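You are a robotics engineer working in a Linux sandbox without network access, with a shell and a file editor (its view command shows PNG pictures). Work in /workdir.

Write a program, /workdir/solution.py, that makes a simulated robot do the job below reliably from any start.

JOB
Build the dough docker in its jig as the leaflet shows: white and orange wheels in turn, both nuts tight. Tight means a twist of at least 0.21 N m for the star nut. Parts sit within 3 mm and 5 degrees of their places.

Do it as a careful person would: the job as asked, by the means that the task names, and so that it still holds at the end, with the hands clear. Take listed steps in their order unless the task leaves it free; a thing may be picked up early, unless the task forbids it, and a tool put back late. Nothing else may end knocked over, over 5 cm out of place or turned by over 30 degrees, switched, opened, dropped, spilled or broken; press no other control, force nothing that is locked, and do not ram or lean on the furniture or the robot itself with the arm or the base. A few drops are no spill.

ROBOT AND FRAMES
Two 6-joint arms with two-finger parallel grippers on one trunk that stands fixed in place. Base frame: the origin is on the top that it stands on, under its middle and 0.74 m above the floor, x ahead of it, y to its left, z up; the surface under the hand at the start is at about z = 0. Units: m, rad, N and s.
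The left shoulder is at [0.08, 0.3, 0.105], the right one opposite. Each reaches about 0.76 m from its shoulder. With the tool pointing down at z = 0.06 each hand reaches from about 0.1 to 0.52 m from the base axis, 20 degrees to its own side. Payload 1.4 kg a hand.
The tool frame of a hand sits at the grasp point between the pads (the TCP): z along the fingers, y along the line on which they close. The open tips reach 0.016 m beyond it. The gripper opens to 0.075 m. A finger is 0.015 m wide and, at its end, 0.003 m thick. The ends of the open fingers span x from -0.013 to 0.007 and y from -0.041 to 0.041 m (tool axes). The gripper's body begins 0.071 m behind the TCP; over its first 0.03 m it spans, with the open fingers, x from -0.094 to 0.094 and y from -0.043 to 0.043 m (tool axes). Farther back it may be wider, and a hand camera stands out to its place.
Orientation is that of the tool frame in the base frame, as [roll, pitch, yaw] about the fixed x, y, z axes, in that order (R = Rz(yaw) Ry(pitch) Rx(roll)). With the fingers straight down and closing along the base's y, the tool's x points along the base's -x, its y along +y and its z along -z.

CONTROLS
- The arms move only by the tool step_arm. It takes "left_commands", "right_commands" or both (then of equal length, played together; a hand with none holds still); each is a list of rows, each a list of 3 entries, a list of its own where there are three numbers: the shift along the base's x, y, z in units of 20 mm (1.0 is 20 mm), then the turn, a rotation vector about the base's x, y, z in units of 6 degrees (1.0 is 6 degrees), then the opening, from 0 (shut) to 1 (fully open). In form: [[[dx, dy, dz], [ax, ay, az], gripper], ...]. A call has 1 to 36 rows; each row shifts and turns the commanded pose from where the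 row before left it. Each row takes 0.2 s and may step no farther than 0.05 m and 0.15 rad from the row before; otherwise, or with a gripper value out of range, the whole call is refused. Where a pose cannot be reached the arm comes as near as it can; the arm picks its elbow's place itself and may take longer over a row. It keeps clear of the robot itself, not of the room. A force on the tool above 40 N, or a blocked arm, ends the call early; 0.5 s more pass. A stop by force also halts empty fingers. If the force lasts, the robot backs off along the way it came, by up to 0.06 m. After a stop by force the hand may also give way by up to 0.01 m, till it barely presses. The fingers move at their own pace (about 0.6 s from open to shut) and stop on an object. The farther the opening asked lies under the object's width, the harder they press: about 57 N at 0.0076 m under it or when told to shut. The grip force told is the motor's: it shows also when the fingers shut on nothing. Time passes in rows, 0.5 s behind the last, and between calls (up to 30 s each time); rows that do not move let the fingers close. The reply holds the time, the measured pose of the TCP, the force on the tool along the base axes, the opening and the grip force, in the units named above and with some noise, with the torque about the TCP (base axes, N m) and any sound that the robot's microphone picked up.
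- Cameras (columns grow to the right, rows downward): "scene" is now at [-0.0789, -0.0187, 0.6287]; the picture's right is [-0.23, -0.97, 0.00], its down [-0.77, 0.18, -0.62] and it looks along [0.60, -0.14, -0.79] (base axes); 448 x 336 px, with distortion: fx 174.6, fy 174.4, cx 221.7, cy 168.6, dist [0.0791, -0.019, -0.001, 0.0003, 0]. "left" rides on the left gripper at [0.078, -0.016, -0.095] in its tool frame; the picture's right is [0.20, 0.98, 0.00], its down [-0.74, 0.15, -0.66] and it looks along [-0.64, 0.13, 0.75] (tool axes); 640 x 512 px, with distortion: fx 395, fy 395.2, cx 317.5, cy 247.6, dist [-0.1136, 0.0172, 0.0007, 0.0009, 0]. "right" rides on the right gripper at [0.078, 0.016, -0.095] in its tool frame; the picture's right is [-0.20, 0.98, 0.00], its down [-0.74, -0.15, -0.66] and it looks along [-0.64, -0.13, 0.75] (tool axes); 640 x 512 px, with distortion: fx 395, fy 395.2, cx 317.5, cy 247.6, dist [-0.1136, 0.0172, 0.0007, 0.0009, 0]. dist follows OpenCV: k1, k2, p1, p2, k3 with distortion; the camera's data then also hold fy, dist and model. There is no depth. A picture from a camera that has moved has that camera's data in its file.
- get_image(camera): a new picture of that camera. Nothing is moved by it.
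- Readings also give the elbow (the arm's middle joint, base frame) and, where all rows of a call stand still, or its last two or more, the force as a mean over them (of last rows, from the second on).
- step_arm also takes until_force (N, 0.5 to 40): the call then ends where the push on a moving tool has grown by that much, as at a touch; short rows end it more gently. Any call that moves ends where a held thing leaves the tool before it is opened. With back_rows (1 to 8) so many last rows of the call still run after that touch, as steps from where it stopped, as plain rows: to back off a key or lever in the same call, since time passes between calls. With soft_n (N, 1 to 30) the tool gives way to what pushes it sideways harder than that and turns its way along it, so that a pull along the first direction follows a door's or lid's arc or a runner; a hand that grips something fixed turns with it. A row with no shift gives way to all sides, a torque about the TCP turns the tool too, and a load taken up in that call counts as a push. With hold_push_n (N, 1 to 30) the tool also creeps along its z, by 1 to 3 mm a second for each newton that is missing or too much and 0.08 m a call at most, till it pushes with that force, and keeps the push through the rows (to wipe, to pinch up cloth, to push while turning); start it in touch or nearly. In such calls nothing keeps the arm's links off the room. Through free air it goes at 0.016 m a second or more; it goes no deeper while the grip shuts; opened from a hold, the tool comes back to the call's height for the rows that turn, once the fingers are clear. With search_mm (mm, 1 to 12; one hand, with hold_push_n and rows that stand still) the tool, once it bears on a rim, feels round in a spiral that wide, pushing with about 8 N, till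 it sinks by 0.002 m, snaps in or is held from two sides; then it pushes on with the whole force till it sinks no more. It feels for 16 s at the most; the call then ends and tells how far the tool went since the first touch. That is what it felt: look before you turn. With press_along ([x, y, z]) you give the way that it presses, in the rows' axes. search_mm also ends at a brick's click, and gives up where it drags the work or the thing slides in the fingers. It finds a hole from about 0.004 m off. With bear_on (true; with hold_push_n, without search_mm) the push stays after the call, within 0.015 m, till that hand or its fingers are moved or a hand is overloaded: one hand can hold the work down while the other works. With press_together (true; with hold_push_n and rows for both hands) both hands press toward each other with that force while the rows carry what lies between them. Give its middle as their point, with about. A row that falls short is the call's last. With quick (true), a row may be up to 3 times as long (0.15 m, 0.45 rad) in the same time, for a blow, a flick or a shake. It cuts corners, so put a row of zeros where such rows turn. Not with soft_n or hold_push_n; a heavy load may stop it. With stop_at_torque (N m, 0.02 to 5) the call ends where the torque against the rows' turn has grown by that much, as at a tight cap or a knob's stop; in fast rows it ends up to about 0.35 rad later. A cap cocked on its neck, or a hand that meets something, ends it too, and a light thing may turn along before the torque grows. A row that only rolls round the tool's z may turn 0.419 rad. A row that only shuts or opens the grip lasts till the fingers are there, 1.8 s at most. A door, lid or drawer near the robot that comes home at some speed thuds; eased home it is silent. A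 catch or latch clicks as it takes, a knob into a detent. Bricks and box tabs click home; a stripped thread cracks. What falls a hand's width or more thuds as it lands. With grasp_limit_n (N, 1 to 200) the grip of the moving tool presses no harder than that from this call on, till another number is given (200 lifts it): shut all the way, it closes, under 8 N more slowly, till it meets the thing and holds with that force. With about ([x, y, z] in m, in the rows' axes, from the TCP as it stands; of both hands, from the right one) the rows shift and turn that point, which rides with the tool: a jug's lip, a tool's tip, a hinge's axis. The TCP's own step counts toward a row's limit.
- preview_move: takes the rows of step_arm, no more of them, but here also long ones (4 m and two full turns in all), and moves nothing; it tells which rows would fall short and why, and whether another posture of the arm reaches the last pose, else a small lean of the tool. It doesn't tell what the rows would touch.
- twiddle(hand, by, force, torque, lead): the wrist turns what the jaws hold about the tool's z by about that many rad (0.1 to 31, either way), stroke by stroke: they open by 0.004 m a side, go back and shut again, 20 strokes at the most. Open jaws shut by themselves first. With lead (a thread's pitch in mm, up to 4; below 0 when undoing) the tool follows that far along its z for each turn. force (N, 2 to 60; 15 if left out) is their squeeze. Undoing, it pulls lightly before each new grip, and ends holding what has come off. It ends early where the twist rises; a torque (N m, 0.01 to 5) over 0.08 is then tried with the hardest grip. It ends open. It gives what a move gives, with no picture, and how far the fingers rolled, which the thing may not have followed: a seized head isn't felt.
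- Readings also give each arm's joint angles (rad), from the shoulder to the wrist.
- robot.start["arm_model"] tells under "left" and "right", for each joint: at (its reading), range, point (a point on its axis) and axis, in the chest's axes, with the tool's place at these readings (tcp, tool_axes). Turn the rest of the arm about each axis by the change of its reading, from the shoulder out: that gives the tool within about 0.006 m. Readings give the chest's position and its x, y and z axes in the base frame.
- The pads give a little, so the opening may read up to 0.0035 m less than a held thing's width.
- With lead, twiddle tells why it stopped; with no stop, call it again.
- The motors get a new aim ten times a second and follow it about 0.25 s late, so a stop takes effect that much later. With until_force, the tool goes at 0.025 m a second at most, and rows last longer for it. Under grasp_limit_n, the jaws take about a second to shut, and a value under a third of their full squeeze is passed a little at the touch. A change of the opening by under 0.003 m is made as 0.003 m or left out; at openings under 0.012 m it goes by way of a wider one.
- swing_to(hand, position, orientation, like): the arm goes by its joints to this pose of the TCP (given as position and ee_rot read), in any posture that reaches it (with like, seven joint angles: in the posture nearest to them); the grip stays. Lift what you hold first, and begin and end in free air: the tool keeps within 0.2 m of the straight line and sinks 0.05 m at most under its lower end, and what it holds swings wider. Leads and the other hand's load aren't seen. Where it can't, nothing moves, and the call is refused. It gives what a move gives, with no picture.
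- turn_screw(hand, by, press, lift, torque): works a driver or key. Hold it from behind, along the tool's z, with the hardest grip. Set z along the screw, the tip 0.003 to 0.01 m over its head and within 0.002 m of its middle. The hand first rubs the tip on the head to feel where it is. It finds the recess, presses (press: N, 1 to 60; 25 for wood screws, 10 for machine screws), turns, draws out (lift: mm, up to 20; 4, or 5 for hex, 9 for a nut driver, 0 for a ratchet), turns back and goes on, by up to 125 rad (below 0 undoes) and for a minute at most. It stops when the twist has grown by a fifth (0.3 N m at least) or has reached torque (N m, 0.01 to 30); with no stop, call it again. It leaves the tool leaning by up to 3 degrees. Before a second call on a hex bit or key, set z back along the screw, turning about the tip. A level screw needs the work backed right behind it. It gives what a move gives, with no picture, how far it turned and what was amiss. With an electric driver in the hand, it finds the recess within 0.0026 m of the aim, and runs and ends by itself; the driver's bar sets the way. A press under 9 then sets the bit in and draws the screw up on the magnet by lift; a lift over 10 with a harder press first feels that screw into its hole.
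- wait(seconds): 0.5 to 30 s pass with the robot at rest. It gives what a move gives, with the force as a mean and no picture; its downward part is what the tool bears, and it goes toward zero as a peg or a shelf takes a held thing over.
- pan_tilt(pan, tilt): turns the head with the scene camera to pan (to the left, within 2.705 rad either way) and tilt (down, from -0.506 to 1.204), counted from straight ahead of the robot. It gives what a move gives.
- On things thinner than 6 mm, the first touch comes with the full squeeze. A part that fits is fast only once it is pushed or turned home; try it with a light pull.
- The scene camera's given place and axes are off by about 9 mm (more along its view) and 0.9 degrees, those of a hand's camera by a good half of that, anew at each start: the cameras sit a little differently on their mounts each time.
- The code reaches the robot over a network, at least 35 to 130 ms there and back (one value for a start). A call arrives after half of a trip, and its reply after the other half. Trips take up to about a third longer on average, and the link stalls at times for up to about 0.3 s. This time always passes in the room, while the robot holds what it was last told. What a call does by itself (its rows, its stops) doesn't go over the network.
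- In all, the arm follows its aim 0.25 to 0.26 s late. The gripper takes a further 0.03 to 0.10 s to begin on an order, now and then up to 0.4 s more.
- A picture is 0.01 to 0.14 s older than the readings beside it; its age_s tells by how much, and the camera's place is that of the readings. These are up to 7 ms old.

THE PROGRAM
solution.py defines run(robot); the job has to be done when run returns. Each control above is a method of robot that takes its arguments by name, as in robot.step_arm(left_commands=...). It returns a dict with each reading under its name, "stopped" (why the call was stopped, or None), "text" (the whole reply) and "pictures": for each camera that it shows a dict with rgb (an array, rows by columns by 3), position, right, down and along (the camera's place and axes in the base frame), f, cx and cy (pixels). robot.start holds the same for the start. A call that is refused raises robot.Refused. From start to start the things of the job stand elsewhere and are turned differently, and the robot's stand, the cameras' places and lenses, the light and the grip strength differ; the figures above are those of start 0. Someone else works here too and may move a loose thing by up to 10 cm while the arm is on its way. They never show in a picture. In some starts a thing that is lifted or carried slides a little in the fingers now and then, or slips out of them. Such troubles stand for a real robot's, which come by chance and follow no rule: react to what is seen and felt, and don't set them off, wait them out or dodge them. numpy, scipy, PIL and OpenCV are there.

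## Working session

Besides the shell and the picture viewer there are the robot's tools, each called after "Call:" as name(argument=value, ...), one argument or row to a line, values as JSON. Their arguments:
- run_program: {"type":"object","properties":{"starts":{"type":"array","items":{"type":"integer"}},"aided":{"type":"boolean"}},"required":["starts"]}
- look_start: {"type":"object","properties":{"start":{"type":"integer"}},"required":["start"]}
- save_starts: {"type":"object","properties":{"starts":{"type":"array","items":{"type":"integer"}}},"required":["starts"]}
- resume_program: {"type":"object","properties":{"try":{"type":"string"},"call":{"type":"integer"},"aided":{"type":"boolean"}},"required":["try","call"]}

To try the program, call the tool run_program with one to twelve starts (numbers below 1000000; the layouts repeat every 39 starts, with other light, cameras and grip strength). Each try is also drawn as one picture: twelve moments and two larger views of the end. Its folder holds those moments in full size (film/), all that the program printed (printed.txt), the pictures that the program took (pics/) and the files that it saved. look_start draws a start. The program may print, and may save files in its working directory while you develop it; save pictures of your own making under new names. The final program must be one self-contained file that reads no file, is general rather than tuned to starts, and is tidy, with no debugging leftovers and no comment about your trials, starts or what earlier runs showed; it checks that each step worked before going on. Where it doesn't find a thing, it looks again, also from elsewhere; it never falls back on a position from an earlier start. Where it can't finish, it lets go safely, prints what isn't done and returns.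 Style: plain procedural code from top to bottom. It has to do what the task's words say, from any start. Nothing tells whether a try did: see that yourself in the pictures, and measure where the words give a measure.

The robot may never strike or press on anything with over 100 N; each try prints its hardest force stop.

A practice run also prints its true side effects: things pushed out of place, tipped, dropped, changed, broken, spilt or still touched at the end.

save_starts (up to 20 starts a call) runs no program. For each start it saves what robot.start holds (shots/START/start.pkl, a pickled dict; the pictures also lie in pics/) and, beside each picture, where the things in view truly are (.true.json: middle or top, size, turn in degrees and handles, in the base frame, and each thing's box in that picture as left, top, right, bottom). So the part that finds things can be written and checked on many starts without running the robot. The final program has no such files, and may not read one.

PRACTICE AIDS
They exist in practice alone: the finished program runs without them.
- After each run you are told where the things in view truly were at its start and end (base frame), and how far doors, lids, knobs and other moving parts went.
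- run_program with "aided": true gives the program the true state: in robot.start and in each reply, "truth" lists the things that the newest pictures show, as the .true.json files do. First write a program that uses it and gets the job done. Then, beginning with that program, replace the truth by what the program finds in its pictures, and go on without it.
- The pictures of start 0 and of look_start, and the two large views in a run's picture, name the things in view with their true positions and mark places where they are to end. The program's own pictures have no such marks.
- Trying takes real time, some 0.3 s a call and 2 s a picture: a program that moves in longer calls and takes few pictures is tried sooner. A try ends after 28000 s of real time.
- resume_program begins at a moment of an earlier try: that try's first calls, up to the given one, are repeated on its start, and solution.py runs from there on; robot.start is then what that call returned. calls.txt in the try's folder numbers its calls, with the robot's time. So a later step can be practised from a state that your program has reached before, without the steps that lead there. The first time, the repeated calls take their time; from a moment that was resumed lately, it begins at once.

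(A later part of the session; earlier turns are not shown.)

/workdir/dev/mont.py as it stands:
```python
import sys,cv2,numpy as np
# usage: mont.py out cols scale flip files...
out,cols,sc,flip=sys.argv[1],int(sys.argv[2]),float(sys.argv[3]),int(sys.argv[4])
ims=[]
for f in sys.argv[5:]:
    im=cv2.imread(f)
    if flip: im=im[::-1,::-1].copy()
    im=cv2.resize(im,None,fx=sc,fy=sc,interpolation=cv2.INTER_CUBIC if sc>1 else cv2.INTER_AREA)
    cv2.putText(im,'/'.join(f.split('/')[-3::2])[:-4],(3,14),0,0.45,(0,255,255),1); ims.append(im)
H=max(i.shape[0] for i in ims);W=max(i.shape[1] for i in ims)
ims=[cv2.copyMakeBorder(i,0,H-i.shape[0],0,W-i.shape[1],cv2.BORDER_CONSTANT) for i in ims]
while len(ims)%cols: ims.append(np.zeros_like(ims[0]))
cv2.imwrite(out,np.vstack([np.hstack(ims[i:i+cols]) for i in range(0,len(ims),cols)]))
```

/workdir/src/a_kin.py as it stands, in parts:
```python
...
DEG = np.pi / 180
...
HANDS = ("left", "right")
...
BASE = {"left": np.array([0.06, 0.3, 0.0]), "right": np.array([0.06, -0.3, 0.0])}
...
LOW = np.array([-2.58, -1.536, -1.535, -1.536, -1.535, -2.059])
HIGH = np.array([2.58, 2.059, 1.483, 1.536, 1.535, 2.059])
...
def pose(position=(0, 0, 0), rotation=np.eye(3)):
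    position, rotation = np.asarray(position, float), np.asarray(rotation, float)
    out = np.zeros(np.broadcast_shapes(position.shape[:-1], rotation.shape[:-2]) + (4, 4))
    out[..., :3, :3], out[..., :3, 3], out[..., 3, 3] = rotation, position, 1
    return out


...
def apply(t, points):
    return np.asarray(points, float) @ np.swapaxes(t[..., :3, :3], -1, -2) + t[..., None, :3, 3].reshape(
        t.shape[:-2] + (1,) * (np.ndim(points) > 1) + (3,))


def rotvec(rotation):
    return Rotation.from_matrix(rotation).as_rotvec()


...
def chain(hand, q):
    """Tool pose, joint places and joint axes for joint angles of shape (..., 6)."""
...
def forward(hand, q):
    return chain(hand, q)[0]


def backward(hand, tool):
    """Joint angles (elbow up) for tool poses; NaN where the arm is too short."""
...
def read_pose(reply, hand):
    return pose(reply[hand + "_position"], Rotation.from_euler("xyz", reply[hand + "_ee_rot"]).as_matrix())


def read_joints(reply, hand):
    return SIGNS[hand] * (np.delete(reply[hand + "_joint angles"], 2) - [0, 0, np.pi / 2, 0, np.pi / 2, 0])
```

View /workdir/dev/m.png

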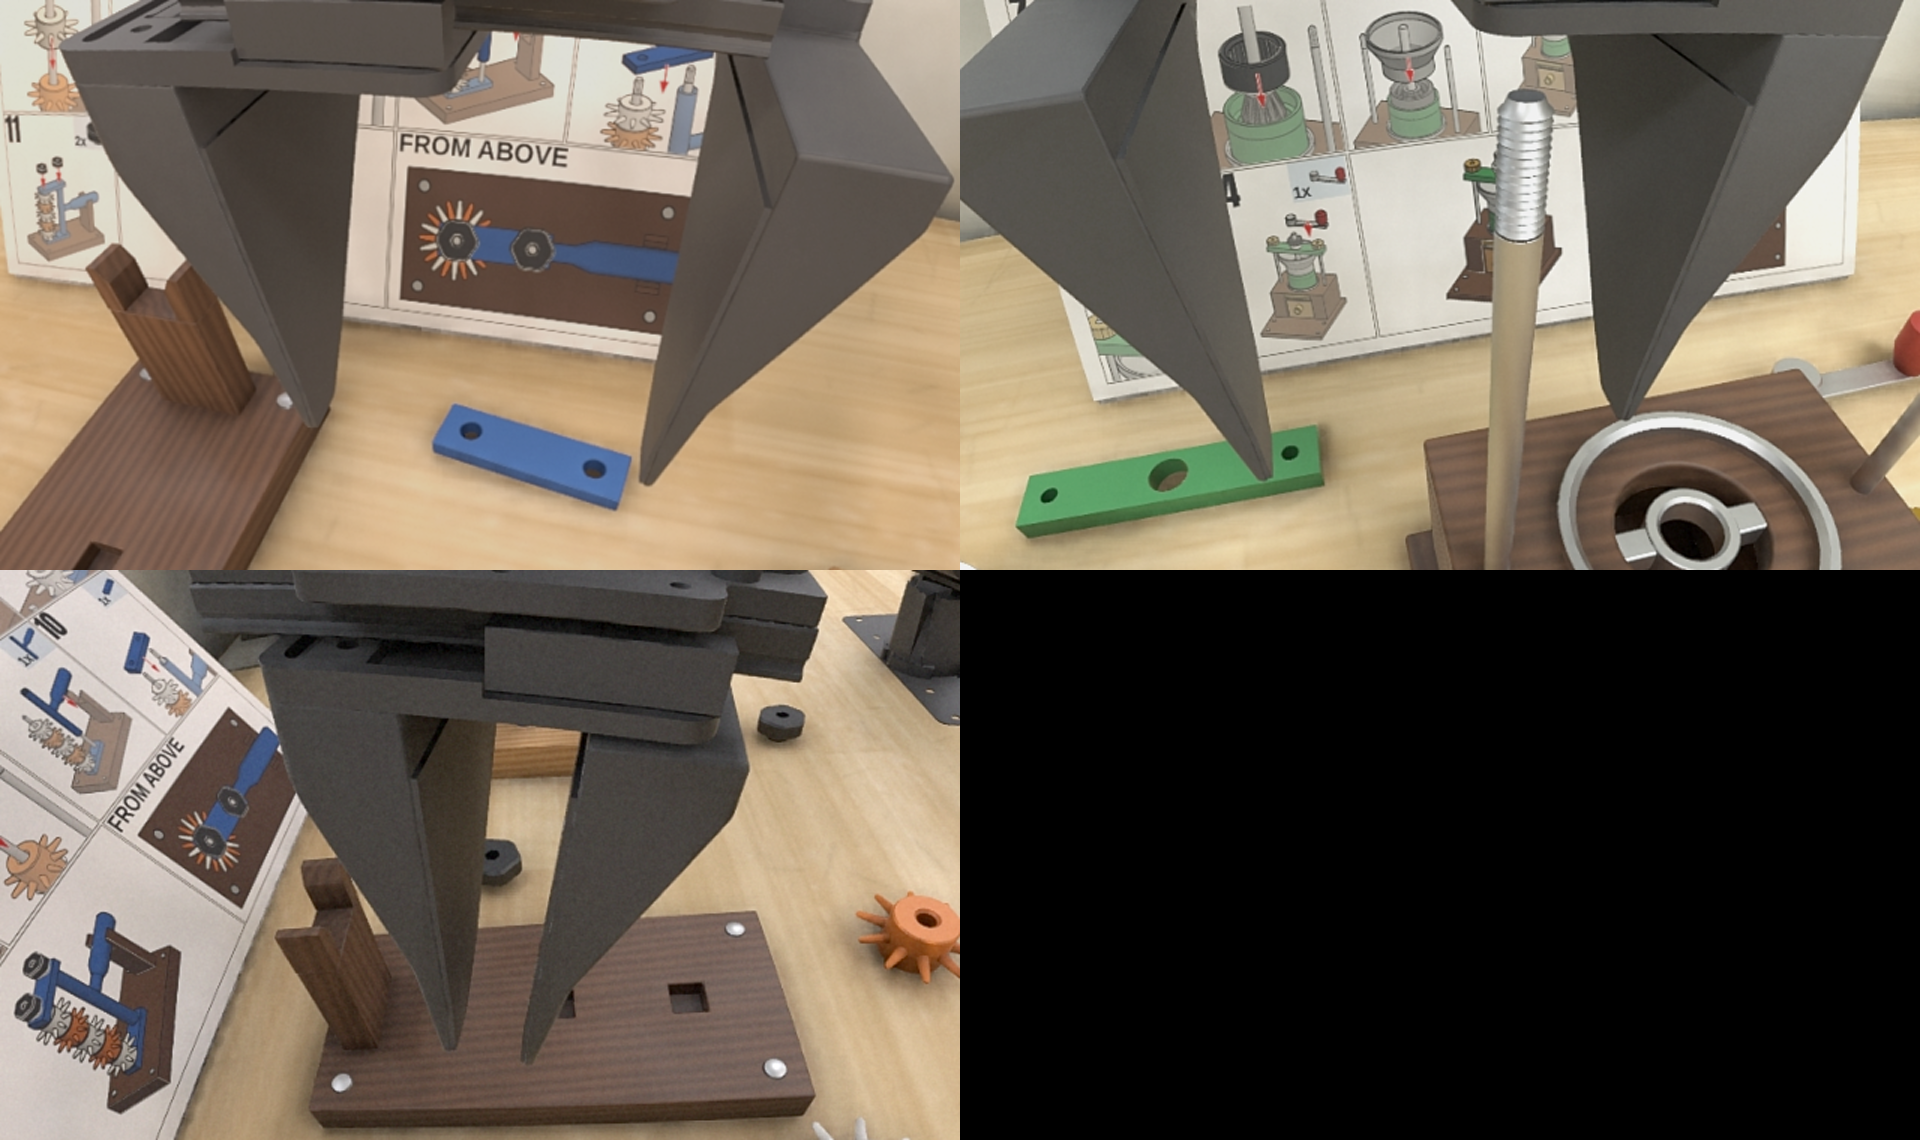

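```bash
cd /workdir
cat > src/c_motion.py <<'EOF'


# ---------------------------------------------------------------- moving the soft arms
# A link stands at motor angle + offset + flex under gravity + backlash. A motor stops short of
# its command by a friction lag, which is learned for both directions and fed forward.

ARM = {hand: {
    "errors": np.zeros((4, 6)),  # rows: offsets, flex, backlash, camera mount
    "slack": np.zeros(6),
    "lag": np.array([[0.5, 1.0, 1.1, 1.3, 1.0, 0.85]] * 2) * DEG,
    "grip": 1.0, "held": None} for hand in HANDS}
BACKLASH = np.array([0.15, 0.04, 0.03, 0.05, 0.08, 0.08]) * DEG


def gravity_torque(hand, q):
    tool, places, axes = chain(hand, q)
    masses = ((0.9, 1, places[..., 2, :]), (0.7, 2, places[..., 3, :]), (0.6, 3, places[..., 4, :]),
              (0.8, 5, apply(tool, [-0.03, 0, -0.1])))
    return sum(9.8 * mass * (np.arange(6) <= last) * np.cross(axes, where[..., None, :] - places)[..., 2]
               for mass, last, where in masses)


def link_errors(hand, q, slack):
    offset, flex, backlash = ARM[hand]["errors"][:3]
    return offset + flex * gravity_torque(hand, q) + (BACKLASH + backlash) * slack


def joints(hand):
    """The links' true angles now."""
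    arm = ARM[hand]
    return arm["motors"] + link_errors(hand, arm["motors"], arm["slack"])


def tool_pose(hand):
    return forward(hand, joints(hand))


def follow_motors(arm, motors):
    arm["slack"] = np.clip(arm["slack"] - (motors - arm["motors"]) / BACKLASH, -1, 1)
    arm["motors"] = motors


def take_readings(reply):
    for hand, arm in ARM.items():
        motors = backward(hand, read_pose(reply, hand))
        if not np.abs(motors - read_joints(reply, hand)).max() < DEG:
            motors = read_joints(reply, hand)
        arm.setdefault("motors", motors)
        follow_motors(arm, motors)
        arm["width"] = reply[hand + "_width"]
        arm["reply"] = reply


def reset_command(robot, hand):
    """Makes the commanded pose known again: it is set to where the hand is."""
    reply = ARM[hand]["reply"]
    ARM[hand]["command"] = read_pose(reply, hand)
    take_readings(robot.swing_to(hand=hand, position=reply[hand + "_position"], orientation=reply[hand + "_ee_rot"],
                                 like=reply[hand + "_joint angles"]))


def play(robot, hand, commands):
    """Sends joint commands as rows. False if the robot cut them short."""
    arm, rows = ARM[hand], []
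    for goal in forward(hand, np.clip(commands, LOW + 0.002, HIGH - 0.002)):
        shift = goal[:3, 3] - arm["command"][:3, 3]
        spin = rotvec(goal[:3, :3] @ arm["command"][:3, :3].T)
        n = int(max(np.linalg.norm(shift) / 0.049, np.linalg.norm(spin) / 0.148)) + 1
        rows += [[(shift / n / 0.02).tolist(), (spin / n / (6 * DEG)).tolist(), float(arm["grip"])]] * n
        arm["command"] = goal
    for first in range(0, len(rows), 36):
        reply = robot.step_arm(**{hand + "_commands": rows[first:first + 36]})
        if reply["stopped"] or "out of reach" in reply["text"]:
            print("cut short:", reply["stopped"] or reply["text"].split("time_s")[0])
            take_readings(reply)
            reset_command(robot, hand)
            return False
    arm["reply"] = reply
    return True


def follow(robot, hand, path, free=True, push=0.0):
    """Takes the links through a path of true joint angles, one per row, against the friction lag."""
    arm = ARM[hand]
    path = np.atleast_2d(path)
    links = np.vstack([joints(hand), path])
    way = np.zeros_like(path)
    rest = links[0].copy()
    for i, q in enumerate(path):
        moves = np.abs(q - rest) > 0.06 * DEG
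        way[i] = np.where(moves, np.sign(q - rest), way[i - 1] if i else 0)
        rest[moves] = q[moves]
    motors = path - link_errors(hand, path - arm["errors"][0], np.where(way, -way, arm["slack"]))
    commands = motors + way * np.where(way > 0, arm["lag"][1], arm["lag"][0])
    lead = commands[0] - (path[0] - links[0])
    commands = np.vstack([lead, commands, commands[-1] + push])
    before = arm["motors"]
    if not play(robot, hand, commands):
        return False
    for i in range(len(motors) - 2):
        follow_motors(arm, motors[i])
    take_readings(arm["reply"])
    if free:
        lag = (commands[-1] - arm["motors"]) * way[-1]
        moved = (arm["motors"] - before) * way[-1] > 0.3 * DEG
        for j in np.flatnonzero(moved | (lag > np.where(way[-1] > 0, arm["lag"][1], arm["lag"][0]))):
            side = int(way[-1, j] > 0)
            arm["lag"][side, j] += 0.3 * np.clip(lag[j] - arm["lag"][side, j], -0.5 * DEG, 0.5 * DEG)
    return True


def joint_line(hand, start, goal, speed=0.035):
    """An eased straight line in joint space, with at most `speed` metres a row."""
    tools = forward(hand, np.linspace(start, goal, 9))
    length = max(np.linalg.norm(np.diff(tools[:, :3, 3], axis=0), axis=1).sum(), 0.3 * np.abs(goal - start).max())
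    n = int(1.5 * length / speed) + 2
    share = np.linspace(0, 1, n + 1)[1:, None]
    return start + (goal - start) * share ** 2 * (3 - 2 * share)


def set_grip(robot, hand, width):
    ARM[hand]["grip"] = min(width / 0.075, 1.0)
    take_readings(robot.step_arm(**{hand + "_commands": [[[0, 0, 0], [0, 0, 0], float(ARM[hand]["grip"])]]}))
    return ARM[hand]["width"]
EOF
cat > dev/x_survey.py <<'EOF'

import pickle
LOG=[]
def snap(robot,h,tag=''):
    r=robot.get_image(camera=h); a=ARM[h]; p=dict(r['pictures'][h])
    LOG.append(dict(hand=h,tag=tag,pic=p,truth=r.get('truth'),motors=a['motors'].copy(),slack=a['slack'].copy(),width=a['width'],cmd=backward(h,a['command'])))
def goq(robot,h,q):
    ok=follow(robot,h,joint_line(h,joints(h),np.array(q,float)))
    print(h,np.round(q,2),ok,np.round((joints(h)-q)/DEG,2))
def run(robot):
    take_readings(robot.start)
    for h in HANDS:
        a=ARM[h]; LOG.append(dict(hand=h,tag='start',pic=dict(robot.start['pictures'][h]),truth=robot.start.get('truth'),motors=a['motors'].copy(),slack=a['slack'].copy(),width=a['width']))
    for h in HANDS:
        q0=joints(h); reset_command(robot,h); print('sync',np.round((joints(h)-q0)/DEG,2),ARM[h]['reply']['time_s'])
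        goq(robot,h,joints(h)-[0,0.5,0,0,0,0]); set_grip(robot,h,0)
        s=1 if h=='left' else -1
        goq(robot,h,[0.6*s,-0.5,0.1,1.3,0,0])
    for h in HANDS:
        s=1 if h=='left' else -1; M=np.array([s,1,1,1,s,s])
        for a in (55,25,-5,-35,-65,-90) if h=='left' else (-5,-35,-65,-90):
            goq(robot,h,M*[a*DEG+0.45,-0.2,0,1.42,0.45,1.57]); snap(robot,h,'A')
        for a in (-65,-35,-5,25,55) if h=='left' else (-65,-35):
            goq(robot,h,M*[a*DEG+0.3,0.25,-0.55,1.42,-0.45,-1.57]); snap(robot,h,'B')
        snap(robot,h,'again')
        goq(robot,h,M*[0,-0.3,0,1.4,0,0]); snap(robot,h,'C')
        goq(robot,h,M*[-0.8,-0.3,0,1.4,0,0]); snap(robot,h,'C')
        goq(robot,h,[0.6*s,-0.5,0.1,1.3,0,0])
        print(np.round(ARM[h]['lag']/DEG,2))
    pickle.dump(LOG,open('log.pkl','wb'))
EOF
cat src/a_kin.py src/c_motion.py dev/x_survey.py > solution.py; python3 - <<'EOF'
exec(open('/workdir/solution.py').read())
np.set_printoptions(precision=3,suppress=True,linewidth=200)
Mt=pose([0.0778,-0.0161,-0.0946],np.array([[0.2028,-0.73855,-0.64295],[0.97921,0.15297,0.13315],[0,-0.65658,0.75426]]))
for q in ([0,-0.2,0,1.42,0.45,1.57],[0,-0.2,0,1.42,-0.45,1.57],[0,0.25,-0.55,1.42,-0.45,-1.57],[0,0.25,-0.55,1.42,0.45,-1.57],[0,-0.3,0,1.4,0,0],[0,-0.5,0.1,1.3,0,0]):
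    T=forward('left',q); C=T@Mt; print(q,T[:3,3]-BASE['left'],C[:3,3]-BASE['left'],C[:3,2],gravity_torque('left',np.array(q)))
EOF
```

```text
[0, -0.2, 0, 1.42, 0.45, 1.57] [0.266 0.112 0.279] [0.21  0.141 0.385] [ 0.455 -0.251 -0.854] [ 0.    -3.648 -5.19  -0.493  0.305  0.038]
[0, -0.2, 0, 1.42, -0.45, 1.57] [ 0.279 -0.033  0.243] [0.246 0.078 0.286] [ 0.263 -0.907 -0.329] [ 0.    -3.68  -5.222 -0.526 -0.12   0.038]
[0, 0.25, -0.55, 1.42, -0.45, -1.57] [ 0.391 -0.112  0.306] [ 0.353 -0.141  0.42 ] [ 0.298  0.251 -0.921] [ 0.    -6.998 -5.077 -0.625 -0.292 -0.048]
[0, 0.25, -0.55, 1.42, 0.45, -1.57] [0.407 0.033 0.272] [ 0.399 -0.078  0.325] [ 0.055  0.907 -0.417] [ 0.    -7.039 -5.119 -0.667  0.115 -0.048]
[0, -0.3, 0, 1.4, 0, 0] [0.228 0.    0.253] [ 0.116 -0.016  0.302] [ 0.915  0.133 -0.381] [ 0.    -2.757 -5.05  -0.598  0.     0.   ]
[0, -0.5, 0.1, 1.3, 0, 0] [0.211 0.    0.272] [ 0.091 -0.016  0.298] [ 0.972  0.133 -0.191] [ 0.    -1.31  -5.031 -0.868  0.     0.   ]
```

```bash
cd /workdir; python3 - <<'EOF'
s=open('dev/x_survey.py').read()
s=s.replace("""for a in (55,25,-5,-35,-65,-90) if h=='left' else (-5,-35,-65,-90):
            goq(robot,h,M*[a*DEG+0.45,-0.2,0,1.42,0.45,1.57]); snap(robot,h,'A')
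        for a in (-65,-35,-5,25,55) if h=='left' else (-65,-35):
            goq(robot,h,M*[a*DEG+0.3,0.25,-0.55,1.42,-0.45,-1.57]); snap(robot,h,'B')""","""for a in (0.9,0.45,0,-0.45,-0.9,-1.35) if h=='left' else (0,-0.45,-0.9,-1.35):
            goq(robot,h,M*[a,-0.2,0,1.42,0.45,1.57]); snap(robot,h,'A')
        goq(robot,h,M*[a,-0.2,0,1.42,0.85,1.57]); snap(robot,h,'A')
        for a in (-0.6,-0.15,0.3,0.75,1.2) if h=='left' else (-0.6,-0.15,0.3):
            goq(robot,h,M*[a,0.25,-0.55,1.42,-0.45,-1.57]); snap(robot,h,'B')""")
open('dev/x_survey.py','w').write(s)
EOF
cat src/a_kin.py src/c_motion.py dev/x_survey.py > solution.py
```

```text
(no output)
```

Call:
run_program(
  starts=[33,0,34,5],
  aided=true,
)

```text
start 33: the program ran to its end; ended at 119 s after 62 calls; force stops 0; side effects: none; picture: runs/009_start33/film.png
truly, at the start (base frame, m): long bolt middle [0.281, 0.175, 0.083], turned -104.0 degrees; side arm middle [0.294, 0.305, 0.004], turned -108.0 degrees; long bolt middle [0.324, 0.164, 0.083], turned -104.0 degrees; side arm middle [0.466, 0.287, 0.004], turned -98.0 degrees; pin wheel middle [0.202, 0.431, 0.011], turned -28.0 degrees; pin wheel middle [0.302, 0.571, 0.011], turned 35.0 degrees; pin wheel middle [0.139, 0.531, 0.011], turned 137.0 degrees; pin wheel middle [0.337, 0.695, 0.011], turned -36.0 degrees; pin wheel middle [0.402, 0.575, 0.011], turned -83.0 degrees; docker handle middle [0.433, 0.137, 0.078], turned -104.0 degrees; star nut middle [0.186, 0.211, 0.008], turned 149.0 degrees; star nut middle [0.23, 0.343, 0.008], turned 101.0 degrees; bolt rack middle [0.339, 0.16, 0.035], turned -104.0 degrees; thumb nut middle [0.38, -0.12, 0.007], turned -90.0 degrees; ring burr middle [0.318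, -0.46, 0.012], turned -90.0 degrees; grain mill leaflet middle [0.634, -0.25, 0.133], turned -90.0 degrees
truly, at the end (base frame, m): long bolt middle [0.281, 0.175, 0.083], turned -104.0 degrees; side arm middle [0.294, 0.305, 0.004], turned -108.0 degrees; long bolt middle [0.324, 0.164, 0.083], turned -104.0 degrees; side arm middle [0.466, 0.287, 0.004], turned -98.0 degrees; pin wheel middle [0.202, 0.431, 0.011], turned -28.0 degrees; pin wheel middle [0.302, 0.571, 0.011], turned 35.0 degrees; pin wheel middle [0.139, 0.531, 0.011], turned 137.0 degrees; pin wheel middle [0.337, 0.695, 0.011], turned -36.0 degrees; pin wheel middle [0.402, 0.575, 0.011], turned -83.0 degrees; docker handle middle [0.433, 0.137, 0.078], turned -104.0 degrees; star nut middle [0.186, 0.211, 0.008], turned 149.0 degrees; star nut middle [0.23, 0.343, 0.008], turned 101.0 degrees; ring burr middle [0.318, -0.46, 0.012], turned -90.0 degrees; spindle middle [0.415, -0.522, 0.081], turned -90.0 degrees; spindle holder middle [0.415, -0.522, 0.015], turned -90.0 degrees; sieve frame middle [0.33, -0.685, 0.02], turned -90.0 degrees
 0.01 -0.06 -0.28  1.41  0.02  0.02] True [ 0.   -0.33 -0.55  0.36  0.   -0.01]
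right [-0.6 -0.5  0.1  1.3  0.   0. ] True [-0.44 -0.02 -0.14  0.15 -0.15 -0.53]
left [ 0.9  -0.2   0.    1.42  0.45  1.57] True [-0.02  0.44 -0.08  0.32  0.06 -0.22]
left [ 0.45 -0.2   0.    1.42  0.45  1.57] True [-0.06  0.    0.3  -0.3  -0.22  0.47]
left [ 0.   -0.2   0.    1.42  0.45  1.57] True [-0.15  0.08 -0.11  0.13 -0.04 -0.55]
left [-0.45 -0.2   0.    1.42  0.45  1.57] True [-0.07 -0.01  0.25 -0.18 -0.66  0.15]
left [-0.9  -0.2   0.    1.42  0.45  1.57] True [ 0.12 -0.25 -0.43  0.42 -0.08 -0.33]
left [-1.35 -0.2   0.    1.42  0.45  1.57] True [-0.01  0.05  0.35 -0.29  0.19  0.04]
left [-1.35 -0.2   0.    1.42  0.85  1.57] True [-0.01 -0.17  0.27 -0.21 -0.25  0.5 ]
left [-0.6   0.25 -0.55  1.42 -0.45 -1.57] True [-0.03  0.05 -0.37  1.04 -0.01 -0.04]
left [-0.15  0.25 -0.55  1.42 -0.45 -1.57] True [-0.12  0.07  0.64 -0.29  0.5  -0.34]
left [ 0.3   0.25 -0.55  1.42 -0.45 -1.57] True [-0.05 -0.03  0.13 -0.08  0.15 -0.04]
left [ 0.75  0.25 -0.55  1.42 -0.45 -1.57] True [ 0.22 -0.28  0.13 -0.17 -0.42 -0.03]
left [ 1.2   0.25 -0.55  1.42 -0.45 -1.57] True [-0.18  0.1  -0.34  0.11  0.53 -0.25]
left [ 0.  -0.3  0.   1.4  0.   0. ] True [ 0.2  -0.1  -0.02 -0.07 -0.11  0.15]
left [-0.8 -0.3  0.   1.4  0.   0. ] True [ 0.    0.2  -0.   -0.    0.32 -0.07]
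left [ 0.6 -0.5  0.1  1.3  0.   0. ] True [ 0.16 -0.55  0.28 -0.13 -0.19  0.14]
[[0.51 0.85 0.92 0.97 0.91 0.57]
 [0.51 0.75 0.61 1.1  0.77 0.6 ]]
right [-0.   -0.2   0.    1.42 -0.45 -1.57] True [ 0.09 -0.    0.32  0.13 -0.11  0.42]
right [ 0.45 -0.2   0.    1.42 -0.45 -1.57] True [-0.06  0.03 -0.24 -0.19  0.51  0.17]
right [ 0.9  -0.2   0.    1.42 -0.45 -1.57] True [ 0.09  0.03  0.23  0.49  0.05 -0.01]
right [ 1.35 -0.2   0.    1.42 -0.45 -1.57] True [ 0.21  0.03 -0.23 -0.17  0.13  0.03]
right [ 1.35 -0.2   0.    1.42 -0.85 -1.57] True [0.04 0.01 0.32 0.38 0.18 0.03]
right [ 0.6   0.25 -0.55  1.42  0.45  1.57] True [ 0.14 -0.14  0.22 -0.73 -0.07 -0.3 ]
right [ 0.15  0.25 -0.55  1.42  0.45  1.57] True [ 0.14 -0.02  0.27 -0.15 -0.13  0.06]
right [-0.3   0.25 -0.55  1.42  0.45  1.57] True [-0.04 -0.01 -0.28  0.24 -0.02  0.04]
right [-0.  -0.3  0.   1.4 -0.  -0. ] True [ 0.17 -0.09  0.04  0.03 -0.34  0.29]
right [ 0.8 -0.3  0.   1.4 -0.  -0. ] True [ 0.09  0.63 -0.06 -0.08  0.65  0.02]
right [-0.6 -0.5  0.1  1.3  0.   0. ] True [ 0.15 -0.31 -0.03  0.23 -1.24 -0.03]
[[0.53 0.77 1.17 1.22 0.73 1.03]
 [0.33 0.91 0.97 1.   0.84 0.92]]

start 0: the program ran to its end; ended at 120 s after 62 calls; force stops 0; side effects: none; picture: runs/009_start0/film.png
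truly, at the start (base frame, m): long bolt middle [0.287, -0.371, 0.083], turned -80.0 degrees; side arm middle [0.336, -0.178, 0.004], turned -81.0 degrees; long bolt middle [0.331, -0.363, 0.083], turned -80.0 degrees; side arm middle [0.277, -0.198, 0.004], turned 106.0 degrees; pin wheel middle [0.202, 0.065, 0.011], turned 21.0 degrees; pin wheel middle [0.307, 0.049, 0.011], turned 106.0 degrees; pin wheel middle [0.401, 0.057, 0.011], turned -79.0 degrees; pin wheel middle [0.421, 0.217, 0.011], turned -129.0 degrees; pin wheel middle [0.312, 0.189, 0.011], turned 168.0 degrees; docker handle middle [0.441, -0.342, 0.078], turned -80.0 degrees; star nut middle [0.204, -0.242, 0.008], turned -34.0 degrees; star nut middle [0.497, -0.263, 0.008], turned 146.0 degrees; bolt rack middle [0.346, -0.36, 0.035], turned -80.0 degrees; dough docker leaflet middle [0.588, 0.04, 0.133], turned -91.0 degrees; burr housing middle [0.27, -0.5, 0.019], turned -90.0 degrees; flour bin middle [0.276, -0.605, 0.023], turned -90.0 degrees
truly, at the end (base frame, m): long bolt middle [0.287, -0.371, 0.083], turned -80.0 degrees; side arm middle [0.336, -0.178, 0.004], turned -81.0 degrees; long bolt middle [0.331, -0.363, 0.083], turned -80.0 degrees; side arm middle [0.277, -0.198, 0.004], turned 106.0 degrees; pin wheel middle [0.202, 0.065, 0.011], turned 21.0 degrees; pin wheel middle [0.307, 0.049, 0.011], turned 106.0 degrees; pin wheel middle [0.401, 0.057, 0.011], turned -79.0 degrees; pin wheel middle [0.421, 0.217, 0.011], turned -129.0 degrees; pin wheel middle [0.312, 0.189, 0.011], turned 168.0 degrees; docker handle middle [0.441, -0.342, 0.078], turned -80.0 degrees; star nut middle [0.204, -0.242, 0.008], turned -34.0 degrees; star nut middle [0.497, -0.263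, 0.008], turned 146.0 degrees; burr housing middle [0.27, -0.5, 0.019], turned -90.0 degrees; bolt rack middle [0.346, -0.36, 0.035], turned -80.0 degrees; hopper middle [0.39, -0.515, 0.023], turned -90.0 degrees; flour bin middle [0.276, -0.605, 0.023], turned -90.0 degrees
-0.06 -0.27  1.41  0.02  0.2 ] True [ 0.   -0.07 -0.39  0.67 -0.16  0.19]
right [-0.6 -0.5  0.1  1.3  0.   0. ] True [-0.2  -0.2   0.21 -0.41  0.08 -0.03]
left [ 0.9  -0.2   0.    1.42  0.45  1.57] True [-0.05  0.27  0.2   0.15  0.05 -0.19]
left [ 0.45 -0.2   0.    1.42  0.45  1.57] True [-0.05 -0.23  0.06 -0.64 -0.53  1.09]
left [ 0.   -0.2   0.    1.42  0.45  1.57] True [-0.18  0.32 -0.21  0.48  0.08 -0.06]
left [-0.45 -0.2   0.    1.42  0.45  1.57] True [-0.03 -0.19  0.34 -0.39 -0.96  0.71]
left [-0.9  -0.2   0.    1.42  0.45  1.57] True [ 0.17  0.09 -0.08  0.09 -0.17 -0.  ]
left [-1.35 -0.2   0.    1.42  0.45  1.57] True [-0.17 -1.16  0.56 -0.04  0.18  0.42]
left [-1.35 -0.2   0.    1.42  0.85  1.57] True [-0.03  0.1   0.04 -0.87 -0.03 -0.1 ]
left [-0.6   0.25 -0.55  1.42 -0.45 -1.57] True [-0.12 -0.17 -0.21  1.81  0.3   0.16]
left [-0.15  0.25 -0.55  1.42 -0.45 -1.57] True [ 0.1   0.14  0.63  0.24 -0.19 -0.79]
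left [ 0.3   0.25 -0.55  1.42 -0.45 -1.57] True [-0.03 -0.07  0.08 -0.8   0.71 -0.02]
left [ 0.75  0.25 -0.55  1.42 -0.45 -1.57] True [ 0.07 -0.48  0.49 -0.1  -0.05 -0.47]
left [ 1.2   0.25 -0.55  1.42 -0.45 -1.57] True [ 0.03 -0.09 -0.33  0.26  0.42 -0.  ]
left [ 0.  -0.3  0.   1.4  0.   0. ] True [-0.16  0.19 -0.63  0.16  0.07 -0.33]
left [-0.8 -0.3  0.   1.4  0.   0. ] True [ 0.61 -0.78  0.55 -0.02 -1.6   1.99]
left [ 0.6 -0.5  0.1  1.3  0.   0. ] True [-0.1  -0.13 -0.02  0.04  1.38 -1.2 ]
[[0.52 0.61 1.16 1.1  0.72 0.55]
 [0.53 0.98 0.73 0.91 0.49 0.69]]
right [-0.   -0.2   0.    1.42 -0.45 -1.57] True [-0.   -0.15  0.4   0.11  0.2  -0.08]
right [ 0.45 -0.2   0.    1.42 -0.45 -1.57] True [ 0.48  0.49 -0.34 -0.12 -0.24  0.62]
right [ 0.9  -0.2   0.    1.42 -0.45 -1.57] True [ 0.    0.01  0.34  0.56  0.06 -0.09]
right [ 1.35 -0.2   0.    1.42 -0.45 -1.57] True [-0.17  0.32 -0.56  0.02  0.06 -0.02]
right [ 1.35 -0.2   0.    1.42 -0.85 -1.57] True [ 0.21  0.06 -0.09  0.83  0.49  0.43]
right [ 0.6   0.25 -0.55  1.42  0.45  1.57] True [-0.14 -0.48  0.21 -1.37 -0.22  0.1 ]
right [ 0.15  0.25 -0.55  1.42  0.45  1.57] True [-0.03 -0.32  0.46 -0.17 -0.03 -0.21]
right [-0.3   0.25 -0.55  1.42  0.45  1.57] True [-0.15  0.09 -0.34  0.61 -0.26 -0.03]
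right [-0.  -0.3  0.   1.4 -0.  -0. ] True [-0.25 -0.3   0.12  0.04  0.11 -0.03]
right [ 0.8 -0.3  0.   1.4 -0.  -0. ] True [-0.12  0.57 -0.33 -0.21 -0.03  0.53]
right [-0.6 -0.5  0.1  1.3  0.   0. ] True [-0.71 -0.15 -0.03  0.16 -0.04 -1.11]
[[0.19 0.82 1.01 1.08 1.19 0.56]
 [0.46 0.99 0.93 1.03 1.1  0.74]]

start 34: the program ran to its end; ended at 119 s after 62 calls; force stops 0; side effects: none; picture: runs/009_start34/film.png
truly, at the start (base frame, m): long bolt middle [0.291, -0.215, 0.083], turned -89.0 degrees; side arm middle [0.327, -0.081, 0.004], turned -92.0 degrees; long bolt middle [0.336, -0.214, 0.083], turned -89.0 degrees; side arm middle [0.154, -0.152, 0.004], turned 134.0 degrees; pin wheel middle [0.192, 0.016, 0.011], turned 139.0 degrees; pin wheel middle [0.207, 0.117, 0.011], turned 101.0 degrees; pin wheel middle [0.261, 0.249, 0.011], turned -100.0 degrees; pin wheel middle [0.439, 0.147, 0.011], turned -144.0 degrees; pin wheel middle [0.461, -0.061, 0.011], turned 61.0 degrees; docker handle middle [0.448, -0.213, 0.078], turned -91.0 degrees; star nut middle [0.183, 0.21, 0.008], turned 162.0 degrees; star nut middle [0.223, -0.063, 0.008], turned -142.0 degrees; bolt rack middle [0.351, -0.213, 0.035], turned -89.0 degrees; hopper middle [0.39, -0.415, 0.023], turned -90.0 degrees; burr housing middle [0.27, -0.4, 0.019], turned -90.0 degrees; bridge middle [0.48, -0.485, 0.005], turned -90.0 degrees
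truly, at the end (base frame, m): long bolt middle [0.291, -0.214, 0.083], turned -89.0 degrees; side arm middle [0.327, -0.081, 0.004], turned -92.0 degrees; long bolt middle [0.336, -0.213, 0.083], turned -89.0 degrees; side arm middle [0.154, -0.152, 0.004], turned 134.0 degrees; pin wheel middle [0.192, 0.016, 0.011], turned 139.0 degrees; pin wheel middle [0.207, 0.117, 0.011], turned 101.0 degrees; pin wheel middle [0.261, 0.249, 0.011], turned -100.0 degrees; pin wheel middle [0.439, 0.147, 0.011], turned -144.0 degrees; pin wheel middle [0.461, -0.061, 0.011], turned 61.0 degrees; docker handle middle [0.448, -0.213, 0.078], turned -91.0 degrees; star nut middle [0.183, 0.21, 0.008], turned 162.0 degrees; star nut middle [0.223, -0.063, 0.008], turned -142.0 degrees; burr housing middle [0.27, -0.4, 0.019], turned -90.0 degrees; flour bin middle [0.276, -0.505, 0.023], turned -90.0 degrees; hopper middle [0.39, -0.415, 0.023], turned -90.0 degrees; thumb nut middle [0.38, -0.52, 0.007], turned -90.0 degrees
-0.06 -0.27  1.41  0.02  0.2 ] True [-0.08 -0.16 -0.64  0.2   0.29 -0.11]
right [-0.6 -0.5  0.1  1.3  0.   0. ] True [-0.37 -0.48  0.5  -0.26 -0.33 -0.38]
left [ 0.9  -0.2   0.    1.42  0.45  1.57] True [ 0.08  0.26  0.23  0.17 -0.17 -0.11]
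left [ 0.45 -0.2   0.    1.42  0.45  1.57] True [-0.37 -0.03  0.04  0.    0.1  -0.09]
left [ 0.   -0.2   0.    1.42  0.45  1.57] True [-0.07  0.01  0.03  0.13 -0.06 -0.02]
left [-0.45 -0.2   0.    1.42  0.45  1.57] True [ 0.07  0.13 -0.12 -0.1  -0.05 -0.15]
left [-0.9  -0.2   0.    1.42  0.45  1.57] True [-0.02  0.02  0.39  0.38 -0.12 -0.  ]
left [-1.35 -0.2   0.    1.42  0.45  1.57] True [ 0.09  0.12 -0.3   0.06  0.04 -0.  ]
left [-1.35 -0.2   0.    1.42  0.85  1.57] True [-0.25  0.24  0.08 -0.   -0.23 -0.23]
left [-0.6   0.25 -0.55  1.42 -0.45 -1.57] True [ 0.03 -0.16 -0.1  -0.6  -0.25 -0.19]
left [-0.15  0.25 -0.55  1.42 -0.45 -1.57] True [-0.25 -0.02  0.44 -0.03  0.41  0.05]
left [ 0.3   0.25 -0.55  1.42 -0.45 -1.57] True [-0.11 -0.03 -0.19  0.2   0.12  0.24]
left [ 0.75  0.25 -0.55  1.42 -0.45 -1.57] True [-0.2   0.05  0.11 -0.21  0.02 -0.43]
left [ 1.2   0.25 -0.55  1.42 -0.45 -1.57] True [ 0.05  0.12  0.22 -0.03  0.13  0.16]
left [ 0.  -0.3  0.   1.4  0.   0. ] True [ 0.05 -0.26 -0.07 -0.25 -0.04  0.01]
left [-0.8 -0.3  0.   1.4  0.   0. ] True [-0.06  0.39 -0.01  0.1  -0.42 -0.13]
left [ 0.6 -0.5  0.1  1.3  0.   0. ] True [-0.15 -0.29 -0.13  0.12  0.56  0.52]
[[0.33 0.74 1.11 1.1  1.03 0.66]
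 [0.52 0.87 0.72 1.14 0.95 0.61]]
right [-0.   -0.2   0.    1.42 -0.45 -1.57] True [-0.16  0.41 -0.23  0.47  0.31 -0.27]
right [ 0.45 -0.2   0.    1.42 -0.45 -1.57] True [ 0.08  0.05  0.19 -0.18 -0.06  0.02]
right [ 0.9  -0.2   0.    1.42 -0.45 -1.57] True [ 0.57 -0.23  0.06  0.16  0.12  0.02]
right [ 1.35 -0.2   0.    1.42 -0.45 -1.57] True [-0.06 -0.38  0.08 -0.72  0.02  0.04]
right [ 1.35 -0.2   0.    1.42 -0.85 -1.57] True [-0.01  0.29 -0.41  0.66  0.15  0.04]
right [ 0.6   0.25 -0.55  1.42  0.45  1.57] True [ 0.    0.06 -0.21 -0.32  0.04  0.06]
right [ 0.15  0.25 -0.55  1.42  0.45  1.57] True [-0.01  0.26  0.93  0.16 -0.34  0.06]
right [-0.3   0.25 -0.55  1.42  0.45  1.57] True [-0.06  0.4  -0.52  0.07  0.2   0.06]
right [-0.  -0.3  0.   1.4 -0.  -0. ] True [-0.28 -0.29 -0.37  0.21  0.04 -0.01]
right [ 0.8 -0.3  0.   1.4 -0.  -0. ] True [ 0.12  0.33  0.07  0.02  0.6  -0.07]
right [-0.6 -0.5  0.1  1.3  0.   0. ] True [-0.2  -0.32 -0.18  0.17 -1.09  0.12]
[[0.31 0.89 0.73 1.15 0.9  0.65]
 [0.44 0.81 0.91 0.91 0.93 0.79]]

start 5: the program ran to its end; ended at 120 s after 62 calls; force stops 0; side effects: none; picture: runs/009_start5/film.png
truly, at the start (base frame, m): long bolt middle [0.241, 0.089, 0.083], turned -92.0 degrees; long bolt middle [0.286, 0.087, 0.083], turned -92.0 degrees; side arm middle [0.532, -0.014, 0.004], turned 77.0 degrees; pin wheel middle [0.159, 0.464, 0.011], turned 128.0 degrees; pin wheel middle [0.187, 0.655, 0.011], turned 125.0 degrees; pin wheel middle [0.419, 0.524, 0.011], turned 158.0 degrees; pin wheel middle [0.194, 0.223, 0.011], turned -40.0 degrees; pin wheel middle [0.423, 0.186, 0.011], turned -124.0 degrees; docker handle middle [0.398, 0.083, 0.078], turned -92.0 degrees; star nut middle [0.118,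 0.081, 0.008], turned -78.0 degrees; star nut middle [0.236, 0.337, 0.008], turned 84.0 degrees; thumb nut middle [0.38, -0.22, 0.007], turned -90.0 degrees; bridge middle [0.48, -0.185, 0.005], turned -90.0 degrees; flour bin middle [0.276, -0.205, 0.023], turned -90.0 degrees; hopper middle [0.39, -0.115, 0.023], turned -90.0 degrees; dough docker leaflet middle [0.632, 0.335, 0.133], turned -88.0 degrees
truly, at the end (base frame, m): long bolt middle [0.241, 0.089, 0.083], turned -92.0 degrees; side arm middle [0.286, 0.48, 0.004], turned 81.0 degrees; long bolt middle [0.286, 0.087, 0.083], turned -92.0 degrees; side arm middle [0.532, -0.014, 0.004], turned 77.0 degrees; pin wheel middle [0.159, 0.464, 0.011], turned 128.0 degrees; pin wheel middle [0.187, 0.655, 0.011], turned 125.0 degrees; pin wheel middle [0.419, 0.524, 0.011], turned 158.0 degrees; pin wheel middle [0.194, 0.223, 0.011], turned -40.0 degrees; pin wheel middle [0.423, 0.186, 0.011], turned -124.0 degrees; docker handle middle [0.398, 0.083, 0.078], turned -92.0 degrees; star nut middle [0.118, 0.081, 0.008], turned -78.0 degrees; star nut middle [0.236, 0.337, 0.008], turned 84.0 degrees; ring burr middle [0.318, -0.56, 0.012], turned -90.0 degrees; spindle middle [0.415, -0.622, 0.081], turned -90.0 degrees; flour bin middle [0.276, -0.205, 0.023], turned -90.0 degrees; thumb nut middle [0.38, -0.22, 0.007], turned -90.0 degrees
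-0.06 -0.28  1.41  0.02  0.02] True [ 0.   -0.03  0.79 -0.87  0.03  0.  ]
right [-0.6 -0.5  0.1  1.3  0.   0. ] True [-0.08 -0.37  0.28  0.07 -0.84 -0.39]
left [ 0.9  -0.2   0.    1.42  0.45  1.57] True [ 0.06  0.44  0.04  0.24 -0.16 -0.13]
left [ 0.45 -0.2   0.    1.42  0.45  1.57] True [-0.02  0.19  0.03  0.04 -0.03  0.23]
left [ 0.   -0.2   0.    1.42  0.45  1.57] True [-0.18  0.04  0.05 -0.24 -0.58 -0.28]
left [-0.45 -0.2   0.    1.42  0.45  1.57] True [-0.06  0.04  0.05  0.   -0.07  0.23]
left [-0.9  -0.2   0.    1.42  0.45  1.57] True [ 0.14 -0.26  0.03 -0.21 -0.01  0.05]
left [-1.35 -0.2   0.    1.42  0.45  1.57] True [-0.34  0.26 -0.03  0.58 -0.24  0.12]
left [-1.35 -0.2   0.    1.42  0.85  1.57] True [ 0.08 -0.18  0.16 -0.3  -0.4   0.02]
left [-0.6   0.25 -0.55  1.42 -0.45 -1.57] True [-0.09 -0.52  0.32  0.89  0.25 -0.06]
left [-0.15  0.25 -0.55  1.42 -0.45 -1.57] True [ 0.02 -0.15 -0.04 -0.17  0.03 -0.2 ]
left [ 0.3   0.25 -0.55  1.42 -0.45 -1.57] True [ 0.04 -0.16  0.37 -0.15  0.54  0.09]
left [ 0.75  0.25 -0.55  1.42 -0.45 -1.57] True [-0.03 -0.02 -0.29 -0.11  0.07 -0.15]
left [ 1.2   0.25 -0.55  1.42 -0.45 -1.57] True [ 0.04 -0.38  0.29  0.42 -0.24  0.06]
left [ 0.  -0.3  0.   1.4  0.   0. ] True [ 0.11 -0.06 -0.01  0.04  0.16 -0.14]
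left [-0.8 -0.3  0.   1.4  0.   0. ] True [ 0.14  0.6  -0.13  0.05 -1.34  0.87]
left [ 0.6 -0.5  0.1  1.3  0.   0. ] True [-0.26 -0.12 -0.09  0.23  1.7  -0.75]
[[0.44 0.9  1.13 1.33 0.91 0.59]
 [0.46 0.94 0.99 0.94 0.91 0.51]]
right [-0.   -0.2   0.    1.42 -0.45 -1.57] True [ 0.17  0.49 -0.07  0.14  0.24 -0.12]
right [ 0.45 -0.2   0.    1.42 -0.45 -1.57] True [ 0.13  0.1   0.1  -0.29  0.19  0.19]
right [ 0.9  -0.2   0.    1.42 -0.45 -1.57] True [-0.01 -0.51 -0.01  0.16  0.07 -0.68]
right [ 1.35 -0.2   0.    1.42 -0.45 -1.57] True [ 0.15  0.13  0.23 -0.06  0.07  0.24]
right [ 1.35 -0.2   0.    1.42 -0.85 -1.57] True [-0.06 -0.19 -0.33  0.05  0.19 -0.75]
right [ 0.6   0.25 -0.55  1.42  0.45  1.57] True [ 0.02 -0.01 -0.28  1.09 -0.29 -0.04]
right [ 0.15  0.25 -0.55  1.42  0.45  1.57] True [-0.15  0.14  0.45  0.08  0.07  0.34]
right [-0.3   0.25 -0.55  1.42  0.45  1.57] True [-0.06  0.02  0.13 -0.18 -0.65  0.04]
right [-0.  -0.3  0.   1.4 -0.  -0. ] True [ 0.53  0.01  0.26 -0.22 -0.33  0.71]
right [ 0.8 -0.3  0.   1.4 -0.  -0. ] True [ 0.06 -0.47  0.13  0.02  1.4  -0.84]
right [-0.6 -0.5  0.1  1.3  0.   0. ] True [ 0.17 -0.45  0.28  0.03 -2.03  1.3 ]
[[0.45 0.6  1.01 1.18 0.78 0.44]
 [0.2  0.82 0.72 1.2  0.92 0.58]]
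```

```bash
cd /workdir; ls runs; cat runs/009*/printed.txt | cut -c1-150 | head -50
```

```text
002_start1
004_start3
005_start3
006_start3
007_start3
008_start3
009_start0
009_start33
009_start34
009_start5
sync [ 0.    0.    0.    0.   -0.03  0.  ] 0.8
left [-0.01 -0.07 -0.24  1.38 -0.02 -0.02] True [ 0.    0.34  0.74 -0.92 -0.06  0.  ]
left [ 0.6 -0.5  0.1  1.3  0.   0. ] True [ 0.11 -0.28 -0.09  0.07  1.8   0.05]
sync [0. 0. 0. 0. 0. 0.] 8.3
right [ 0.21 -0.06 -0.27  1.41  0.02  0.2 ] True [ 0.   -0.07 -0.39  0.67 -0.16  0.19]
right [-0.6 -0.5  0.1  1.3  0.   0. ] True [-0.2  -0.2   0.21 -0.41  0.08 -0.03]
left [ 0.9  -0.2   0.    1.42  0.45  1.57] True [-0.05  0.27  0.2   0.15  0.05 -0.19]
left [ 0.45 -0.2   0.    1.42  0.45  1.57] True [-0.05 -0.23  0.06 -0.64 -0.53  1.09]
left [ 0.   -0.2   0.    1.42  0.45  1.57] True [-0.18  0.32 -0.21  0.48  0.08 -0.06]
left [-0.45 -0.2   0.    1.42  0.45  1.57] True [-0.03 -0.19  0.34 -0.39 -0.96  0.71]
left [-0.9  -0.2   0.    1.42  0.45  1.57] True [ 0.17  0.09 -0.08  0.09 -0.17 -0.  ]
left [-1.35 -0.2   0.    1.42  0.45  1.57] True [-0.17 -1.16  0.56 -0.04  0.18  0.42]
left [-1.35 -0.2   0.    1.42  0.85  1.57] True [-0.03  0.1   0.04 -0.87 -0.03 -0.1 ]
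left [-0.6   0.25 -0.55  1.42 -0.45 -1.57] True [-0.12 -0.17 -0.21  1.81  0.3   0.16]
left [-0.15  0.25 -0.55  1.42 -0.45 -1.57] True [ 0.1   0.14  0.63  0.24 -0.19 -0.79]
left [ 0.3   0.25 -0.55  1.42 -0.45 -1.57] True [-0.03 -0.07  0.08 -0.8   0.71 -0.02]
left [ 0.75  0.25 -0.55  1.42 -0.45 -1.57] True [ 0.07 -0.48  0.49 -0.1  -0.05 -0.47]
left [ 1.2   0.25 -0.55  1.42 -0.45 -1.57] True [ 0.03 -0.09 -0.33  0.26  0.42 -0.  ]
left [ 0.  -0.3  0.   1.4  0.   0. ] True [-0.16  0.19 -0.63  0.16  0.07 -0.33]
left [-0.8 -0.3  0.   1.4  0.   0. ] True [ 0.61 -0.78  0.55 -0.02 -1.6   1.99]
left [ 0.6 -0.5  0.1  1.3  0.   0. ] True [-0.1  -0.13 -0.02  0.04  1.38 -1.2 ]
[[0.52 0.61 1.16 1.1  0.72 0.55]
 [0.53 0.98 0.73 0.91 0.49 0.69]]
right [-0.   -0.2   0.    1.42 -0.45 -1.57] True [-0.   -0.15  0.4   0.11  0.2  -0.08]
right [ 0.45 -0.2   0.    1.42 -0.45 -1.57] True [ 0.48  0.49 -0.34 -0.12 -0.24  0.62]
right [ 0.9  -0.2   0.    1.42 -0.45 -1.57] True [ 0.    0.01  0.34  0.56  0.06 -0.09]
right [ 1.35 -0.2   0.    1.42 -0.45 -1.57] True [-0.17  0.32 -0.56  0.02  0.06 -0.02]
right [ 1.35 -0.2   0.    1.42 -0.85 -1.57] True [ 0.21  0.06 -0.09  0.83  0.49  0.43]
right [ 0.6   0.25 -0.55  1.42  0.45  1.57] True [-0.14 -0.48  0.21 -1.37 -0.22  0.1 ]
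right [ 0.15  0.25 -0.55  1.42  0.45  1.57] True [-0.03 -0.32  0.46 -0.17 -0.03 -0.21]
right [-0.3   0.25 -0.55  1.42  0.45  1.57] True [-0.15  0.09 -0.34  0.61 -0.26 -0.03]
right [-0.  -0.3  0.   1.4 -0.  -0. ] True [-0.25 -0.3   0.12  0.04  0.11 -0.03]
right [ 0.8 -0.3  0.   1.4 -0.  -0. ] True [-0.12  0.57 -0.33 -0.21 -0.03  0.53]
right [-0.6 -0.5  0.1  1.3  0.   0. ] True [-0.71 -0.15 -0.03  0.16 -0.04 -1.11]
[[0.19 0.82 1.01 1.08 1.19 0.56]
 [0.46 0.99 0.93 1.03 1.1  0.74]]
sync [ 0.    0.   -0.01  0.    0.    0.  ] 0.8
left [-0.01 -0.07 -0.24  1.37 -0.02 -0.01] True [ 0.    0.23 -0.04 -0.17  0.    0.  ]
left [ 0.6 -0.5  0.1  1.3  0.   0. ] True [-0.03 -0.13 -0.04  0.16  0.62  0.16]
sync [0. 0. 0. 0. 0. 0.] 8.5
right [ 0.01 -0.06 -0.28  1.41  0.02  0.02] True [ 0.   -0.33 -0.55  0.36  0.   -0.01]
right [-0.6 -0.5  0.1  1.3  0.   0. ] True [-0.44 -0.02 -0.14  0.15 -0.15 -0.53]
left [ 0.9  -0.2   0.    1.42  0.45  1.57] True [-0.02  0.44 -0.08  0.32  0.06 -0.22]
left [ 0.45 -0.2   0.    1.42  0.45  1.57] True [-0.06  0.    0.3  -0.3  -0.22  0.47]
left [ 0.   -0.2   0.    1.42  0.45  1.57] True [-0.15  0.08 -0.11  0.13 -0.04 -0.55]
left [-0.45 -0.2   0.    1.42  0.45  1.57] True [-0.07 -0.01  0.25 -0.18 -0.66  0.15]
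left [-0.9  -0.2   0.    1.42  0.45  1.57] True [ 0.12 -0.25 -0.43  0.42 -0.08 -0.33]
left [-1.35 -0.2   0.    1.42  0.45  1.57] True [-0.01  0.05  0.35 -0.29  0.19  0.04]
left [-1.35 -0.2   0.    1.42  0.85  1.57] True [-0.01 -0.17  0.27 -0.21 -0.25  0.5 ]
left [-0.6   0.25 -0.55  1.42 -0.45 -1.57] True [-0.03  0.05 -0.37  1.04 -0.01 -0.04]
```

```bash
cd /workdir; python3 dev/mont.py dev/m.png 5 0.6 0 $(ls runs/009_start33/pics/*left.png | sed -n '2,16p') $(ls runs/009_start34/pics/*right.png | sed -n '2,6p')
```

```text
(no output)
```

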